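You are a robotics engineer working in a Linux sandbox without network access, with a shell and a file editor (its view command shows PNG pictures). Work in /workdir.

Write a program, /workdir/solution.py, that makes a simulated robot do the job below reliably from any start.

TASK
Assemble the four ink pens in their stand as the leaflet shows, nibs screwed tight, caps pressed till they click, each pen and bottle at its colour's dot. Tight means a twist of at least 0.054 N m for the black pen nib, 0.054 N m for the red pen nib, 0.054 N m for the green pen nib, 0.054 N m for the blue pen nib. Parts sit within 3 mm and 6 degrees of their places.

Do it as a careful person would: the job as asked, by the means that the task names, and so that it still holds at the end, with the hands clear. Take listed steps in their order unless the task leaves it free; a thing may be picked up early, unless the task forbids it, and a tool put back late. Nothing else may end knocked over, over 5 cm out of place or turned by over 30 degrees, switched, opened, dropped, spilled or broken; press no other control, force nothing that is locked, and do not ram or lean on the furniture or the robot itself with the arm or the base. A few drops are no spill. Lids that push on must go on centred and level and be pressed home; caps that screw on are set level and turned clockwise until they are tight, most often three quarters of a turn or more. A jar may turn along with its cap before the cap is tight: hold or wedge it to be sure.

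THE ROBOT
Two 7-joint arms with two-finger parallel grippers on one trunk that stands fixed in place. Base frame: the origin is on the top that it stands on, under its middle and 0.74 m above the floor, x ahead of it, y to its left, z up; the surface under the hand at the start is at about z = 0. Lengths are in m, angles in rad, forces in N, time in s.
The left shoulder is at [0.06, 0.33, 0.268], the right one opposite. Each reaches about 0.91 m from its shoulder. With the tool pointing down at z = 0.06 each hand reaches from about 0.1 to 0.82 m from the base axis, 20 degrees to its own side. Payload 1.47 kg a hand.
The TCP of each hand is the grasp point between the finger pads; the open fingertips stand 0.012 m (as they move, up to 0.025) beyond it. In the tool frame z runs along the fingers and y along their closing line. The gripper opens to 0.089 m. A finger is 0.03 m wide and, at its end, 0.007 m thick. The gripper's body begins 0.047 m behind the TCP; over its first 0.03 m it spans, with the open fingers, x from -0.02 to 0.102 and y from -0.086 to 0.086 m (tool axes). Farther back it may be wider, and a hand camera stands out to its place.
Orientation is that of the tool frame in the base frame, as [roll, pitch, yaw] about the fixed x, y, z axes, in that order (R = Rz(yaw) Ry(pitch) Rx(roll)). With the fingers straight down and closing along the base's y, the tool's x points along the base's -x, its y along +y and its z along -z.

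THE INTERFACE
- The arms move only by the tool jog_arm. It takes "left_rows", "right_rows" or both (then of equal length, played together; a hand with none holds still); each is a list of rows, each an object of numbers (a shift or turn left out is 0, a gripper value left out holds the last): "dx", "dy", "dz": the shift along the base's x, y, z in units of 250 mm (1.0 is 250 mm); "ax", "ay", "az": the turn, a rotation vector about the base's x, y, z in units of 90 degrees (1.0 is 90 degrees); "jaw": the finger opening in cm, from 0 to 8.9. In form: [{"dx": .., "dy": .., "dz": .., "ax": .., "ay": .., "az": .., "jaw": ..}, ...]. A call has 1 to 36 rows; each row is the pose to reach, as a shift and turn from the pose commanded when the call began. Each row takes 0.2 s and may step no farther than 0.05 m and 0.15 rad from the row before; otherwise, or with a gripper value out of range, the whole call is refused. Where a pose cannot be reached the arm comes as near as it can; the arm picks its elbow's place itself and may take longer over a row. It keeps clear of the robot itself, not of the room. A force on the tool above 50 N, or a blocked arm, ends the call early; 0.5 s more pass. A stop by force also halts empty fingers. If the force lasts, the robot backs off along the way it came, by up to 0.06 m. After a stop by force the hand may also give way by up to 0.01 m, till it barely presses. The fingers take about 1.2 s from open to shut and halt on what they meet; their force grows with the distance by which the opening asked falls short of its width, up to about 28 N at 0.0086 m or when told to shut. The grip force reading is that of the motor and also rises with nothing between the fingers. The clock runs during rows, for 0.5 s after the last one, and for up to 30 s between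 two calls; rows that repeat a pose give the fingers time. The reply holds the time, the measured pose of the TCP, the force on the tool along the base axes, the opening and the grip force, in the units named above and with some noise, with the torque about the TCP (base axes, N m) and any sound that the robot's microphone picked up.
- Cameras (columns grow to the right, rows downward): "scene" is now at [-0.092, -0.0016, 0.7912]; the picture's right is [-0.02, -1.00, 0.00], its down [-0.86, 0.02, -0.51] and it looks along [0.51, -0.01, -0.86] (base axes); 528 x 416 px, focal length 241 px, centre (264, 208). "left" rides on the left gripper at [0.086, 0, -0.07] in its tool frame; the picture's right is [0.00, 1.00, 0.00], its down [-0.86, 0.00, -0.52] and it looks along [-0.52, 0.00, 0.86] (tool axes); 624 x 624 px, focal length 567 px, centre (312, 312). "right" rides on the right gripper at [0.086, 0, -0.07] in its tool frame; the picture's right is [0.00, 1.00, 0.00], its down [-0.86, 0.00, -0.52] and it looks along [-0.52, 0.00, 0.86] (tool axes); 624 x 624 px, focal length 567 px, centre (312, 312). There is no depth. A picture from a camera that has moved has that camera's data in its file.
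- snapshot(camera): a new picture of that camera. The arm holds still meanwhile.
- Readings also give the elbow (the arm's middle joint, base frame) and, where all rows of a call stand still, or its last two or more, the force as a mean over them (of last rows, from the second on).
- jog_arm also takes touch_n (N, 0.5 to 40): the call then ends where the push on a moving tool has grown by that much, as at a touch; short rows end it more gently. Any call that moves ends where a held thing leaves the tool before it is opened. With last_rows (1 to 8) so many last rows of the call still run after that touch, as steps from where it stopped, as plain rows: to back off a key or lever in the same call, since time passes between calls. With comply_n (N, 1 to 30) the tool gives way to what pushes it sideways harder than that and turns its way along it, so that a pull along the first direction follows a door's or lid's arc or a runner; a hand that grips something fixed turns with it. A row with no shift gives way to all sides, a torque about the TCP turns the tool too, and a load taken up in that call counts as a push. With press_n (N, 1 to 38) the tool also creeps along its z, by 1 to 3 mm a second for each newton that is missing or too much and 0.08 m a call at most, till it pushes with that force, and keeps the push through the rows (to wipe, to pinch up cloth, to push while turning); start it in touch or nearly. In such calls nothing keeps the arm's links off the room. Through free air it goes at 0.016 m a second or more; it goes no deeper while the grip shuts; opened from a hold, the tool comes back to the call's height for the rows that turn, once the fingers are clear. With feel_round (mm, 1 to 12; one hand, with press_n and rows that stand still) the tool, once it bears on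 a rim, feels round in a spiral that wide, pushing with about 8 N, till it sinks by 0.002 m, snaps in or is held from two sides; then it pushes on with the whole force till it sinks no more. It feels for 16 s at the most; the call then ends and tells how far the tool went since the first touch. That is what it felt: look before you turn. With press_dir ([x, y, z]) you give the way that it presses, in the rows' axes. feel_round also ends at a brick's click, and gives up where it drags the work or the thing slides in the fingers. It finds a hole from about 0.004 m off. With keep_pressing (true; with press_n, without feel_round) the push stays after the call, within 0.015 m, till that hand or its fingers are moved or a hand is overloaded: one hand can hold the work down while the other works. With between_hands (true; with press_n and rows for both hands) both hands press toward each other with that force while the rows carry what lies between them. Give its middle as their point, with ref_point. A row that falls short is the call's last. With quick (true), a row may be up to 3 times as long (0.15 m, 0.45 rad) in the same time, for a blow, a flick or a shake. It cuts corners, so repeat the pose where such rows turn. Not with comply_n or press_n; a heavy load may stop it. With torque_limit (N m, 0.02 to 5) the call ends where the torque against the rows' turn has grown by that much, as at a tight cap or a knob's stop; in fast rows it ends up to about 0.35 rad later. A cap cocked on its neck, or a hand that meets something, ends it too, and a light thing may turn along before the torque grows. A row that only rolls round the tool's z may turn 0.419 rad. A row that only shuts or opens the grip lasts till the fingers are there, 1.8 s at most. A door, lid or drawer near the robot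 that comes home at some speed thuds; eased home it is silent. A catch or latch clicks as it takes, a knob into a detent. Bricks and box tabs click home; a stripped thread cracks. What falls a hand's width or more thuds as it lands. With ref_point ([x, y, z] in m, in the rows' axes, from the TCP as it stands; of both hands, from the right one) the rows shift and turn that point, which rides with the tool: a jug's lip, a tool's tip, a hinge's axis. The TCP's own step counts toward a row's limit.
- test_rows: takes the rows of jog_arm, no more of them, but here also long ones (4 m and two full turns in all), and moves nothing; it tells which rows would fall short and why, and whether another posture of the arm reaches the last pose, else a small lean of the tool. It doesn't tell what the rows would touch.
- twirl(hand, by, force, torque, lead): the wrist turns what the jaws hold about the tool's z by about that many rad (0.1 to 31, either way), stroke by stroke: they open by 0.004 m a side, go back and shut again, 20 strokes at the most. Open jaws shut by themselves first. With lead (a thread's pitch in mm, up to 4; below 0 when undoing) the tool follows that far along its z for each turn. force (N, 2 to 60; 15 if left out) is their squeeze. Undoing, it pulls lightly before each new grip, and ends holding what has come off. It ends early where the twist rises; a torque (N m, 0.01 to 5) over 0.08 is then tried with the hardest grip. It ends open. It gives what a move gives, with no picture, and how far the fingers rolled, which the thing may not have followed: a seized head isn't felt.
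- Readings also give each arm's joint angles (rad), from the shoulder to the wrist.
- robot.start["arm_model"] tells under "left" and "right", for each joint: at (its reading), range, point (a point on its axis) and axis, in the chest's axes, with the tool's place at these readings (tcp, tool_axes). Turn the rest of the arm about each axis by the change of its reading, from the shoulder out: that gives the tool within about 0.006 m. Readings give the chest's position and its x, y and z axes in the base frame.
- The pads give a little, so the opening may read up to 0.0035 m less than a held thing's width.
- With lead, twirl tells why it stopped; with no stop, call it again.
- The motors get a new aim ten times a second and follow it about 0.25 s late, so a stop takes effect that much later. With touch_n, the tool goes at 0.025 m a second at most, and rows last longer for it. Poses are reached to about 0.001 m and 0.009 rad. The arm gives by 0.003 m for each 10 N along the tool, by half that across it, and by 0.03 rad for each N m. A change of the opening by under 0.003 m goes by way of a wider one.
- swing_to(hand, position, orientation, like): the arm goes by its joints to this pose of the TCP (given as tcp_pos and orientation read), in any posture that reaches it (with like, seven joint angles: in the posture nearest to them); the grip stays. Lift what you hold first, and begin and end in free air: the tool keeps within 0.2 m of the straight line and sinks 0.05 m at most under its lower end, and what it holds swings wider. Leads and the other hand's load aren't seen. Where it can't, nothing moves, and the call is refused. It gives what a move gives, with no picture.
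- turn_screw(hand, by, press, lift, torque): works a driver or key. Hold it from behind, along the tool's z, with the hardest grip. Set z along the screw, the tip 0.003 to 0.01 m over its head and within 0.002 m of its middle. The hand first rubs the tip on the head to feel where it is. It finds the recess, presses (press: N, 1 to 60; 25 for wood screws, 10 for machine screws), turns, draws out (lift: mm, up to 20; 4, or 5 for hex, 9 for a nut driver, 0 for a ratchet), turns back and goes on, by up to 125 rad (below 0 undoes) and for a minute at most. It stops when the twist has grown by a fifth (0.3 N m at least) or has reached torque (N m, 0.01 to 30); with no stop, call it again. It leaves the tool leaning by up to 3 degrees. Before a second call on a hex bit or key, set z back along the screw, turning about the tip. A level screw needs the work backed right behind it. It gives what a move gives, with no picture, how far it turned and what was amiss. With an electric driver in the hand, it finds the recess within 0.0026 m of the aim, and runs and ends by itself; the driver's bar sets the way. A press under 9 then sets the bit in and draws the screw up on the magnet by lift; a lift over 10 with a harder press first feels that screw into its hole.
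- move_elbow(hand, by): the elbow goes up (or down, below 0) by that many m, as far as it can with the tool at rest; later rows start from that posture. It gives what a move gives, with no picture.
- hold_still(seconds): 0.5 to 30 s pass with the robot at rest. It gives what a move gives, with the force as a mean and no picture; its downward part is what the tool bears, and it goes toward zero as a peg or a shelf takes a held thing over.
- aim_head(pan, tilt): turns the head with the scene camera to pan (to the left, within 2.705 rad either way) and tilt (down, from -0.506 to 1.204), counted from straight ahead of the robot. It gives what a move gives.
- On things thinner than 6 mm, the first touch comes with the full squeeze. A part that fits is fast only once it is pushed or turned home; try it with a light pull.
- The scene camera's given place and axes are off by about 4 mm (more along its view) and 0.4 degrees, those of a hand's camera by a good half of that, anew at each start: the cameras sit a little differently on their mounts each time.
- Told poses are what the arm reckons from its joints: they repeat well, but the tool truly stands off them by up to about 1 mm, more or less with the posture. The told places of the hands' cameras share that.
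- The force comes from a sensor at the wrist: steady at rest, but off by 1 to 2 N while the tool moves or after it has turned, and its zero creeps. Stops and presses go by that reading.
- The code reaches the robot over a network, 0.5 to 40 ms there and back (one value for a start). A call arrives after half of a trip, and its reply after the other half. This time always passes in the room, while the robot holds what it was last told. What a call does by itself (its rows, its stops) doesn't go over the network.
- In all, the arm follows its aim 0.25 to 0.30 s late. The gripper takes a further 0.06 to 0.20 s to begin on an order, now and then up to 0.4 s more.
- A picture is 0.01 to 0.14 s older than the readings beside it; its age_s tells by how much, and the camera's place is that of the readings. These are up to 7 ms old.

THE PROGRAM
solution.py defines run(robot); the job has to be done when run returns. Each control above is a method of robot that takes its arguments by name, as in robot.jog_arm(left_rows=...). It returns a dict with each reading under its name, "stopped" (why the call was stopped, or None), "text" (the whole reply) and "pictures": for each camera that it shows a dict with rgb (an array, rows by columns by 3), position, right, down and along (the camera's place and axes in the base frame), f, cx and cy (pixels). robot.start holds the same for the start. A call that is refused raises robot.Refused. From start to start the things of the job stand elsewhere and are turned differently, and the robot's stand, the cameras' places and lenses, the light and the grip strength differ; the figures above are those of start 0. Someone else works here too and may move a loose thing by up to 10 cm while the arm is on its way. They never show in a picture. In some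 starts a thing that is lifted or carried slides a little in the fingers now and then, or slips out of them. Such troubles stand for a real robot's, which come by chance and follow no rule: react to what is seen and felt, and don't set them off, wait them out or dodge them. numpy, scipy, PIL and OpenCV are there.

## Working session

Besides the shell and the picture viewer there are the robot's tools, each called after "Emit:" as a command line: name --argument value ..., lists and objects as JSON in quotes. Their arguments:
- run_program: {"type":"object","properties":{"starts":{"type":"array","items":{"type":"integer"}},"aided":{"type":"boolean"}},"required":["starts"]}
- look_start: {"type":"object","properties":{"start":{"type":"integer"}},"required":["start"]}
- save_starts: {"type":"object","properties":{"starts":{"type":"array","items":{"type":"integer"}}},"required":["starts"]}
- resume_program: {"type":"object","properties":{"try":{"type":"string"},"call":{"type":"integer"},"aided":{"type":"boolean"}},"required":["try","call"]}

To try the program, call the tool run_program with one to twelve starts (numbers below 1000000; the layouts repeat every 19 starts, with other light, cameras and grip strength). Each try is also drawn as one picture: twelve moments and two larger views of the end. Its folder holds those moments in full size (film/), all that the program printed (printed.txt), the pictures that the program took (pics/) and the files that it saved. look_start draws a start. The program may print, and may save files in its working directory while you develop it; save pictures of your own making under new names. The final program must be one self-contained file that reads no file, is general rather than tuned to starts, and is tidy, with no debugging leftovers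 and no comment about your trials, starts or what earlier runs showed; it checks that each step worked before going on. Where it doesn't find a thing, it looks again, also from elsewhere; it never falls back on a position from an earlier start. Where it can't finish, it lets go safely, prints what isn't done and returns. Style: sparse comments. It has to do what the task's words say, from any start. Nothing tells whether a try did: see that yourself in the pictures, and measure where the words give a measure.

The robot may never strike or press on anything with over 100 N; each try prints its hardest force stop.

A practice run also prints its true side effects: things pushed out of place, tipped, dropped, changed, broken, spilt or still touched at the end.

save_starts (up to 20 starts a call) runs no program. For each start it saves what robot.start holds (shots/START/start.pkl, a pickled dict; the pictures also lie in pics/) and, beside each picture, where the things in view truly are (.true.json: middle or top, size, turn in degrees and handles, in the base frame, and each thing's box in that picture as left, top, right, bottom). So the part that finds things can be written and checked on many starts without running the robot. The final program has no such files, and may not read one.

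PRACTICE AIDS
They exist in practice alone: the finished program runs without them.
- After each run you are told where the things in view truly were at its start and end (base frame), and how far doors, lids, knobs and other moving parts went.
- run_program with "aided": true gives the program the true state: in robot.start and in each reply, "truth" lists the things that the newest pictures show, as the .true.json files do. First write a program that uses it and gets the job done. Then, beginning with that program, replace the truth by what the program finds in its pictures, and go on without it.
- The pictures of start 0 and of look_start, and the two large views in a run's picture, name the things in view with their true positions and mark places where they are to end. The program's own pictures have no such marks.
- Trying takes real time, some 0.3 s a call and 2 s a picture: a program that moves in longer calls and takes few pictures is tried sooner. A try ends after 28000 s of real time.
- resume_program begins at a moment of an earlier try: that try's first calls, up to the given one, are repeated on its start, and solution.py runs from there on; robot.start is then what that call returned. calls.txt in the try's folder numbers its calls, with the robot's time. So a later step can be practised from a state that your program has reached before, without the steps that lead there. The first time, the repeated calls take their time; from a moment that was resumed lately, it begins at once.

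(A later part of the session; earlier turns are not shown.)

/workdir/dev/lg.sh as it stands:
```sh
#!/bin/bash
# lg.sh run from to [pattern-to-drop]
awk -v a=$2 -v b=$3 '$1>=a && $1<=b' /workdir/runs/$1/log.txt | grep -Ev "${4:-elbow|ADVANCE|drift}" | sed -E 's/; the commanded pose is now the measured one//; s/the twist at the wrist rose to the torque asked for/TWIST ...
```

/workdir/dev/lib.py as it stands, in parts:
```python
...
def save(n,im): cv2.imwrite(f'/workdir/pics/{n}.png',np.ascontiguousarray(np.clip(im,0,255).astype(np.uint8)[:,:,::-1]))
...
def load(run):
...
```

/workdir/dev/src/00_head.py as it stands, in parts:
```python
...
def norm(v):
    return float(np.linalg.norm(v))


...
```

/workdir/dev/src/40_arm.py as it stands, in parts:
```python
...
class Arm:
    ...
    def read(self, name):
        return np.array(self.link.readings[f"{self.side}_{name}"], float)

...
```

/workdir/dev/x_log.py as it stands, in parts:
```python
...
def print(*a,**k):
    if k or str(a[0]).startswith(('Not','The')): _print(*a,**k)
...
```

```bash
cd /workdir; ls runs/024_start10/pics | tail -4; python3 -c "
from PIL import Image;import glob
f=sorted(glob.glob('runs/024_start10/pics/*scene.png'))[-1];Image.open(f).resize((792,624)).save('pics/a.png')"
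cd dev; python3 - <<'E'
import pickle,numpy as np,glob
np.set_printoptions(precision=2,suppress=True,linewidth=200)
for f in sorted(glob.glob('../runs/0[12][139]_*/data.pkl')):
    if f[8:11] not in('019','021','023'): continue
    D=pickle.load(open(f,'rb')); o=[]
    for n,c,k,r in D['hist']:
        for s in('left','right'):
            if s+'_tcp_pos' in r and c in('jog_arm','swing_to') and 'touch_n' not in k and 'press_n' not in k:
                J=np.array(r[s+'_joint angles']); F=np.linalg.norm(r[s+'_ft_force'])
                if r[s+'_tcp_pos'][2]>0.145 and (F>2.5 or abs(J[5]+.06)<0.2): o.append(f'{n}{s[0]} {J[1]:.2f}/{J[4]:.1f}/{J[5]:.2f} F{F:.0f}')
    if o: print(f[8:19],'; '.join(o[:14]))
E
```

```text
741_scene.json
741_scene.png
742_left.json
742_left.png
019_start10 2r -0.67/0.0/1.48 F3; 3r -0.67/0.0/1.48 F3; 5r -0.44/0.0/1.41 F3; 6r -0.44/0.0/1.41 F3; 8r -0.44/0.0/1.41 F3; 16r -0.44/0.0/1.41 F3; 18r -0.44/0.0/1.41 F3; 20r -0.44/0.0/1.41 F3; 22r -0.44/0.0/1.41 F3; 24r -0.44/0.0/1.41 F3; 34r -0.48/-0.2/0.96 F4; 40r -0.66/0.3/1.61 F4; 51r -0.45/0.0/1.41 F3; 54r -0.45/0.0/1.41 F3
019_start14 15l -0.02/-0.3/0.93 F8; 19l -0.88/-0.1/1.30 F3; 21l -0.65/0.3/1.60 F5; 23l -0.24/-0.1/1.25 F6; 25l -0.69/-0.0/1.49 F6; 26l -0.69/-0.0/1.49 F6; 27l -0.69/-0.0/1.49 F6; 29l -0.69/-0.0/1.49 F6; 31l -0.69/-0.0/1.49 F6; 33l -0.69/-0.0/1.49 F6; 35l -0.69/-0.0/1.49 F6; 37l -0.69/-0.0/1.49 F6; 39l -0.69/-0.0/1.49 F6; 41l -0.69/-0.0/1.49 F6
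019_start16 2r -0.67/0.0/1.48 F3; 4r -0.63/-0.0/1.47 F3; 5r -0.63/-0.0/1.47 F3; 7r -0.63/-0.0/1.47 F3; 9r -0.63/-0.0/1.47 F3; 11r -0.63/-0.0/1.47 F3; 13r -0.63/-0.0/1.46 F3; 15l -0.43/-0.2/0.94 F3; 15r -0.63/-0.0/1.47 F3; 17r -0.63/-0.0/1.47 F3; 19r -0.63/-0.0/1.47 F3; 21r -0.63/-0.0/1.46 F3; 23l -0.46/-0.1/1.29 F3; 23r -0.63/-0.0/1.46 F3
019_start5/ 562r -0.08/0.1/0.98 F3
021_start11 1r -0.67/0.0/1.48 F4; 2r -0.67/0.0/1.48 F4; 4r -0.21/0.0/1.38 F4; 5r -0.21/0.0/1.38 F4; 7r -0.21/0.0/1.38 F4; 9r -0.21/0.0/1.38 F4; 10r -0.21/0.0/1.38 F4; 12r -0.21/0.0/1.38 F4; 14r -0.21/0.0/1.38 F4; 16l 0.26/-0.3/0.99 F3; 16r -0.21/0.0/1.38 F4; 18r -0.21/0.0/1.38 F4; 20r -0.21/0.0/1.38 F4; 22r -0.21/0.0/1.38 F4
021_start15 2r -0.67/0.0/1.48 F4; 3r -0.67/0.0/1.48 F4; 5r -0.62/0.0/1.46 F4; 6r -0.63/0.0/1.46 F4; 8r -0.63/0.0/1.46 F4; 10r -0.63/0.0/1.46 F4; 12r -0.63/0.0/1.46 F4; 14r -0.63/0.0/1.46 F4; 16r -0.63/0.0/1.46 F4; 18r -0.63/0.0/1.46 F4; 20r -0.63/0.0/1.46 F4; 22r -0.63/0.0/1.46 F4; 24r -0.63/0.0/1.46 F4; 26r -0.63/0.0/1.46 F4
021_start18 6l -0.66/0.0/1.48 F3; 7l -0.66/0.0/1.48 F3; 9l -0.66/0.0/1.48 F3; 18l 0.60/-0.2/1.15 F4; 28l -0.71/-0.0/1.50 F3; 29l -0.71/-0.0/1.50 F3; 30l -0.71/-0.0/1.50 F3; 32l -0.71/-0.0/1.50 F3; 34l -0.71/-0.0/1.50 F3; 36l -0.71/-0.0/1.50 F3; 38l -0.71/-0.0/1.50 F3; 40l -0.71/-0.0/1.50 F3; 42l -0.71/-0.0/1.50 F3; 44l -0.71/-0.0/1.50 F3
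021_start2/ 15l -0.32/-0.2/0.93 F7; 19l -0.93/-0.1/1.34 F3; 21l -0.70/0.3/1.63 F4; 23l -0.29/-0.1/1.25 F6; 25l -0.56/-0.0/1.44 F5; 26l -0.56/-0.0/1.44 F5; 27l -0.56/-0.0/1.44 F5; 29l -0.56/-0.0/1.44 F5; 31l -0.56/-0.0/1.44 F5; 33l -0.56/-0.0/1.44 F5; 35l -0.56/-0.0/1.44 F5; 37l -0.56/-0.0/1.44 F5; 39l -0.56/-0.0/1.44 F5; 41l -0.56/-0.0/1.44 F5
021_start5/ 299r -0.77/0.8/0.61 F3; 300r -0.52/1.1/0.90 F3
021_start9/ 15l 0.25/-0.3/0.99 F4; 25l -0.71/-0.0/1.50 F3; 26l -0.71/-0.0/1.50 F3; 27l -0.71/-0.0/1.50 F3; 29l -0.71/-0.0/1.50 F3; 31l -0.71/-0.0/1.50 F3; 33l -0.71/-0.0/1.50 F3; 35l -0.71/-0.0/1.50 F3; 37l -0.71/-0.0/1.50 F3; 39l -0.71/-0.0/1.50 F3; 41l -0.71/-0.0/1.50 F3; 43l -0.71/-0.0/1.50 F3; 45l -0.71/-0.0/1.50 F3; 47l -0.71/-0.0/1.50 F3
023_start1/ 58l -0.17/0.0/0.96 F3; 135l -0.47/2.6/0.12 F1; 425r 0.81/-0.8/2.44 F3; 426r 0.91/-0.7/2.36 F3; 429r 0.93/-0.7/2.35 F4; 435r -0.36/-0.4/0.96 F3; 437r 0.08/-0.2/1.36 F3; 439r -0.37/-0.5/0.96 F4; 441r 0.08/-0.2/1.36 F3; 443r 0.08/-0.2/1.36 F3; 444r -0.14/0.0/0.93 F3; 447r -0.13/0.0/0.92 F3; 569r -0.44/-0.4/1.12 F3; 571r -0.52/-0.9/1.00 F3
023_start10 2r -0.67/0.0/1.48 F3; 3r -0.67/0.0/1.48 F3; 6r -0.45/0.0/1.41 F3; 8r -0.45/0.0/1.41 F3; 10r -0.45/0.0/1.41 F3; 12r -0.45/0.0/1.41 F3; 16r -0.45/0.0/1.41 F3; 18r -0.45/0.0/1.41 F3; 20r -0.45/0.0/1.41 F3; 22r -0.45/0.0/1.41 F3; 24r -0.45/0.0/1.41 F3; 30r -0.15/0.3/1.17 F3; 34r -0.48/-0.2/0.96 F3; 40r -0.67/0.3/1.61 F3
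023_start12 458l -0.10/0.4/-0.09 F1
023_start14 15l -0.02/-0.3/0.93 F8; 19l -0.88/-0.1/1.30 F3; 21l -0.65/0.3/1.60 F5; 23l -0.25/-0.1/1.25 F6; 25l -0.69/-0.0/1.49 F6; 26l -0.69/-0.0/1.49 F6; 27l -0.69/-0.0/1.49 F6; 29l -0.69/-0.0/1.49 F6; 31l -0.69/-0.0/1.49 F6; 33l -0.69/-0.0/1.49 F6; 35l -0.69/-0.0/1.49 F6; 37l -0.69/-0.0/1.49 F6; 39l -0.69/-0.0/1.49 F6; 41l -0.69/-0.0/1.49 F6
023_start16 1r -0.67/0.0/1.48 F3; 2r -0.67/0.0/1.48 F3; 4r -0.63/-0.0/1.47 F3; 5r -0.63/-0.0/1.47 F3; 7r -0.63/-0.0/1.47 F3; 9r -0.63/-0.0/1.47 F3; 11r -0.63/-0.0/1.47 F3; 13r -0.63/-0.0/1.47 F3; 15l -0.43/-0.2/0.94 F3; 15r -0.63/-0.0/1.47 F3; 17r -0.63/-0.0/1.47 F3; 19r -0.63/-0.0/1.47 F3; 21r -0.63/-0.0/1.47 F3; 23l -0.46/-0.1/1.29 F3
023_start18 6l -0.66/0.0/1.48 F3; 7l -0.66/0.0/1.48 F3; 9l -0.66/0.0/1.48 F3; 18l 0.60/-0.2/1.16 F4; 28l -0.71/-0.0/1.50 F3; 29l -0.71/-0.0/1.50 F3; 32l -0.71/-0.0/1.50 F3; 34l -0.71/-0.0/1.50 F3; 36l -0.71/-0.0/1.50 F3; 38l -0.71/-0.0/1.50 F3; 40l -0.71/-0.0/1.50 F3; 42l -0.71/-0.0/1.50 F3; 44l -0.71/-0.0/1.50 F3; 46l -0.71/-0.0/1.50 F3
023_start9/ 16l 0.26/-0.3/1.00 F4; 26l -0.71/-0.0/1.50 F3; 27l -0.71/-0.0/1.50 F3; 28l -0.71/-0.0/1.50 F3; 30l -0.71/-0.0/1.50 F3; 32l -0.71/-0.0/1.50 F3; 34l -0.71/-0.0/1.50 F3; 36l -0.71/-0.0/1.50 F3; 38l -0.71/-0.0/1.50 F3; 40l -0.71/-0.0/1.50 F3; 42l -0.71/-0.0/1.50 F3; 42r -0.13/-0.1/1.24 F3; 44l -0.71/-0.0/1.50 F3; 46l -0.71/-0.0/1.50 F3
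```

View /workdir/pics/a.png

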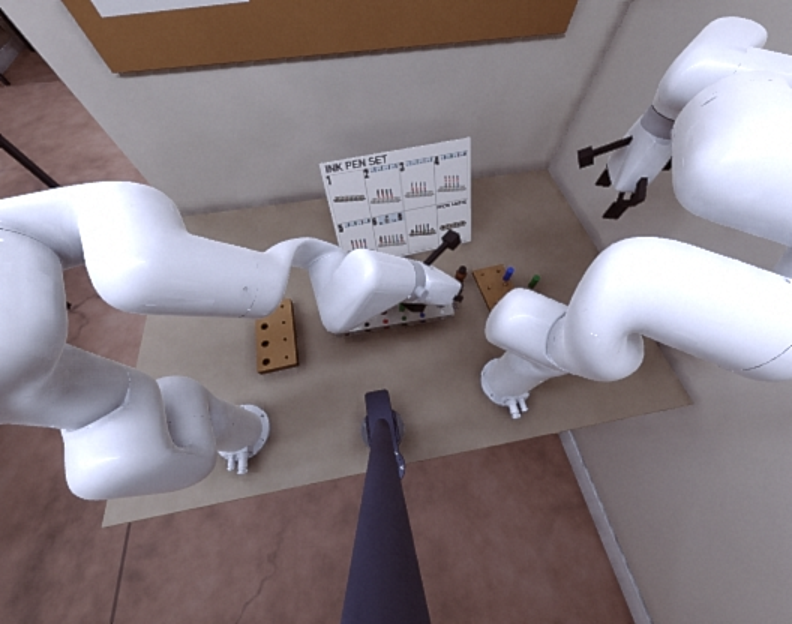

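```bash
cd /workdir/dev
python3 - <<'E'
import glob,re,numpy as np
np.set_printoptions(precision=1,suppress=True)
num=lambda l:[float(x) for x in re.findall(r'-?\d+\.?\d*',l)]
A=[]
for f in sorted(glob.glob('../runs/02[13]*/log.txt')+glob.glob('../runs/019*/log.txt')):
    L=open(f).read().split('\n'); k=None
    for a,b in zip(L,L[1:]):
        if 'ADVANCE' in a: k=a.split('(')[1].split(')')[0]
        if ' in hand' in b and 'true' not in b:
            v=num(b); e=np.array(num(a)[2:5])-v[2:5] if 'true in hand' in a else None
            A.append(v[6])
            if v[6]<0.68 or e is not None and np.linalg.norm(e)>2.5: print(f[8:19],int(v[0]),k,v[6],e,np.array(v[2:5]))
print(len(A))
E
W=150 ./lg.sh 023_start14 334 362 'ADVANCE|spotted (red|green|blue|white|sepia)'; W=130 ./lg.sh 023_start18 75 215 'ADVANCE|spotted|drift|confirm|shut|TROUBLE'
```

```text
019_start10 576 cap red 0.918 [ 2.7 -0.7 -1.1] [-2.6 -0.2 -0.2]
019_start16 225 cartridge black 0.655 [0.  0.3 0.3] [-0.9 -0.1 -0. ]
021_start6/ 332 cap black 0.904 [-2.  -0.6  2. ] [ 1.5  0.1 -2.4]
023_start1/ 131 barrel red 0.729 [ 0.1 -0.2  2.7] [-0.  -0.1 -0.2]
023_start1/ 144 barrel red 0.811 [-0.6 -1.3  2.5] [1.1 0.2 0.9]
023_start1/ 153 barrel red 0.845 [-0.6 -1.3  2.2] [-0.3  0.1  0.2]
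023_start1/ 575 cap green 0.714 [ 3.2 -0.3 -2.2] [-0.9  0.4 -0.7]
023_start10 651 nib blue 0.53 [-16.8   0.9   5.5] [-2.6  0.7  2.5]
023_start10 657 nib blue 0.61 [-16.1   0.1   5.7] [0.  0.  0.1]
023_start10 668 nib blue 0.516 [-16.6   0.5   7.4] [ 3.8 -0.8 -3. ]
023_start10 676 nib blue 0.496 [ 3.4  0.1 -1. ] [-21.5   1.1   6.6]
023_start10 692 nib blue 0.497 [26.4  0.6  2. ] [-21.7  -1.2  -1.7]
023_start10 703 nib blue 0.557 [18.8  0.4 39.6] [  7.4   1.2 -38.9]
023_start12 637 cap red 0.863 [-0.9  0.3  2.7] [ 1.1 -0.1 -1.9]
023_start12 724 bottle sepia 0.432 [ 0.6 -0.9 29.7] [ 8.   0.1 -5.5]
023_start14 187 barrel red 0.656 [ 0.2 -0.2  0.3] [ 0.5 -0.1 -0.3]
023_start14 385 cartridge black 0.389 [28.8  1.  14.7] [-12.9   0.6   2.6]
023_start14 392 cartridge black 0.402 [28.7  1.1 15. ] [-13.    0.7   2.5]
023_start14 402 cartridge black 0.241 [32.   1.4 24.4] [ -3.2  -0.6 -10.1]
023_start14 407 cartridge black 0.358 [43.  -1.1 15. ] [-14.9   0.7   0.1]
023_start14 416 cartridge black 0.307 [28.3 -0.  14. ] [ 0.3 -0.6  0.6]
023_start14 427 cartridge black 0.34 [36.7 -1.2 21.2] [-8.5  1.1 -6.6]
023_start14 603 cap red 0.916 [-2.3  0.5  1.3] [ 0.7 -0.2 -1.7]
023_start16 350 nib red 0.495 None [-4.3 -1.  -1.5]
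023_start18 665 cap red 0.288 [-0.   0.1  1.2] [ 0.   0.5 -0.1]
023_start18 671 cap red 0.282 [ 0.7  0.  -0.5] [-1.   0.2  0.6]
023_start18 677 cap red 0.302 [-1.   0.1  0.6] [ 0.1  0.3 -0. ]
023_start18 683 cap red 0.351 [ 0.  -0.6  0.6] [-0.1  0.3  0. ]
023_start18 689 cap red 0.218 [ 1.  -0.5 -0.2] [-1.   0.3  0.6]
023_start4/ 592 nib green 0.835 [ 1.9  0.8 -2.9] [-1.9 -0.2  2.4]
023_start9/ 307 cartridge green 0.824 [ 3.  -0.4 -7.6] [-1.8  0.3  6.8]
023_start9/ 314 cartridge green 0.83 [ 2.8 -0.7 -7.1] [ 0.1  0.  -0.1]
023_start9/ 323 cartridge green 0.859 [ 2.8 -0.3 -7.1] [ 0.1 -0.1 -0.1]
023_start9/ 332 cartridge green 0.866 [ 2.8 -0.2 -6.9] [ 0.  -0.2 -0.1]
023_start9/ 340 cartridge green 0.854 [ 2.4 -1.  -7.5] [-0.   0.3 -0.1]
023_start9/ 431 cartridge green 0.808 [ 3.2  0.1 -7.8] [-2.  -0.1  8. ]
023_start9/ 437 cartridge green 0.852 [ 3.4 -0.2 -7.8] [-0.   0.3 -0.3]
023_start9/ 447 cartridge green 0.893 [ 3.2 -0.7 -8.6] [ 0.2 -0.1  0.1]
023_start9/ 456 cartridge green 0.906 [ 3.7 -0.2 -8.4] [-0.2 -0.1  0.2]
023_start9/ 464 cartridge green 0.888 [ 3.8 -0.  -8.1] [-0.1  0.3  0.1]
023_start9/ 478 cartridge green 0.807 [ 2.1 -0.4 -5.1] [-1.6 -0.2  4.6]
023_start9/ 483 cartridge green 0.918 [ 2.1 -0.6 -5.3] [-0.1 -0.1  0.1]
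023_start9/ 800 cap red 0.391 [ 8.8 -0.3 -0.1] [-7.4  0.5 -1.5]
023_start9/ 807 cap red 0.445 [ 1.1 -0.6 -0.6] [-0.1  0.4  0.1]
449
 342 499.1 spotted black-cartridge@[235.7 46.3 4.1] t90 (0.46 2.77) 0.92
 354 511.6 spotted black-cartridge@[236.2 46.4 4.3] t90 (0.53 2.92) 0.76
 360 520.8 spotted black-cartridge@[239.7 40.9 17.5] t110 (0.49 2.61) 0.51
 360 520.8 FETCH black-cartridge@[239.7 40.9 17.5] t110 true [ -3.74 5.05 -13.5 ] 90 141.00 -139.83
 360 520.8 plans seating_grasps (0.50 left 0.70 0.69) 0.01
 75 108.9 ! jog_arm ['heard: thud'] None
 75 108.9 FORCED (barrel red) [286.69 104.22 154.72]
 90 126.4 FETCH red-barrel@[280. 178.3 23.1] t113 true [ 1.01 -0.28 -0.09] 113 175.00 92.68
 90 126.4 plans side_pinches (0.26 left 1.61 0.00) 0.02
 104 156.1 set down red-barrel@[370.1 189.7 16.7] t90
 120 175.7 FETCH red-barrel@[370.7 193.9 8.7] t90 true [0.26 0.12 0.3 ] 90 93.00 3.21
 120 175.7 plans side_pinches (0.20 left -3.08 0.00) 0.02
 132 198.9 set down red-barrel@[400.2 190.1 11.4] t90
 148 217.9 FETCH red-barrel@[399.2 190.9 8.7] t90 true [-0.21 0.09 0.31] 90 93.00 3.19
 148 217.9 plans side_pinches (0.51 left -3.08 0.00) 0.02
 160 240.6 set down red-barrel@[430.5 190.1 11.8] t90
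 176 259.7 FETCH red-barrel@[430.4 191.3 8.7] t90 true [-0.42 -0.28 0.29] 90 93.00 2.84
 176 259.7 plans side_pinches (0.40 left -3.09 0.00) 0.02
 184 271.7 plans seating_grasps (1.29 right -0.73 0.52) 0.02
 189 284.5 set down red-barrel@[369.9 -20.3 11.1] t90
 207 309.3 FETCH red-barrel@[369.3 -19.6 8.9] t90 true [ 0.66 -0.4 0.12] 90 48.00 -42.30
 207 309.3 plans seating_grasps (1.51 right -0.73 0.52) (1.68 right 2.40 0.52) 0.02
```

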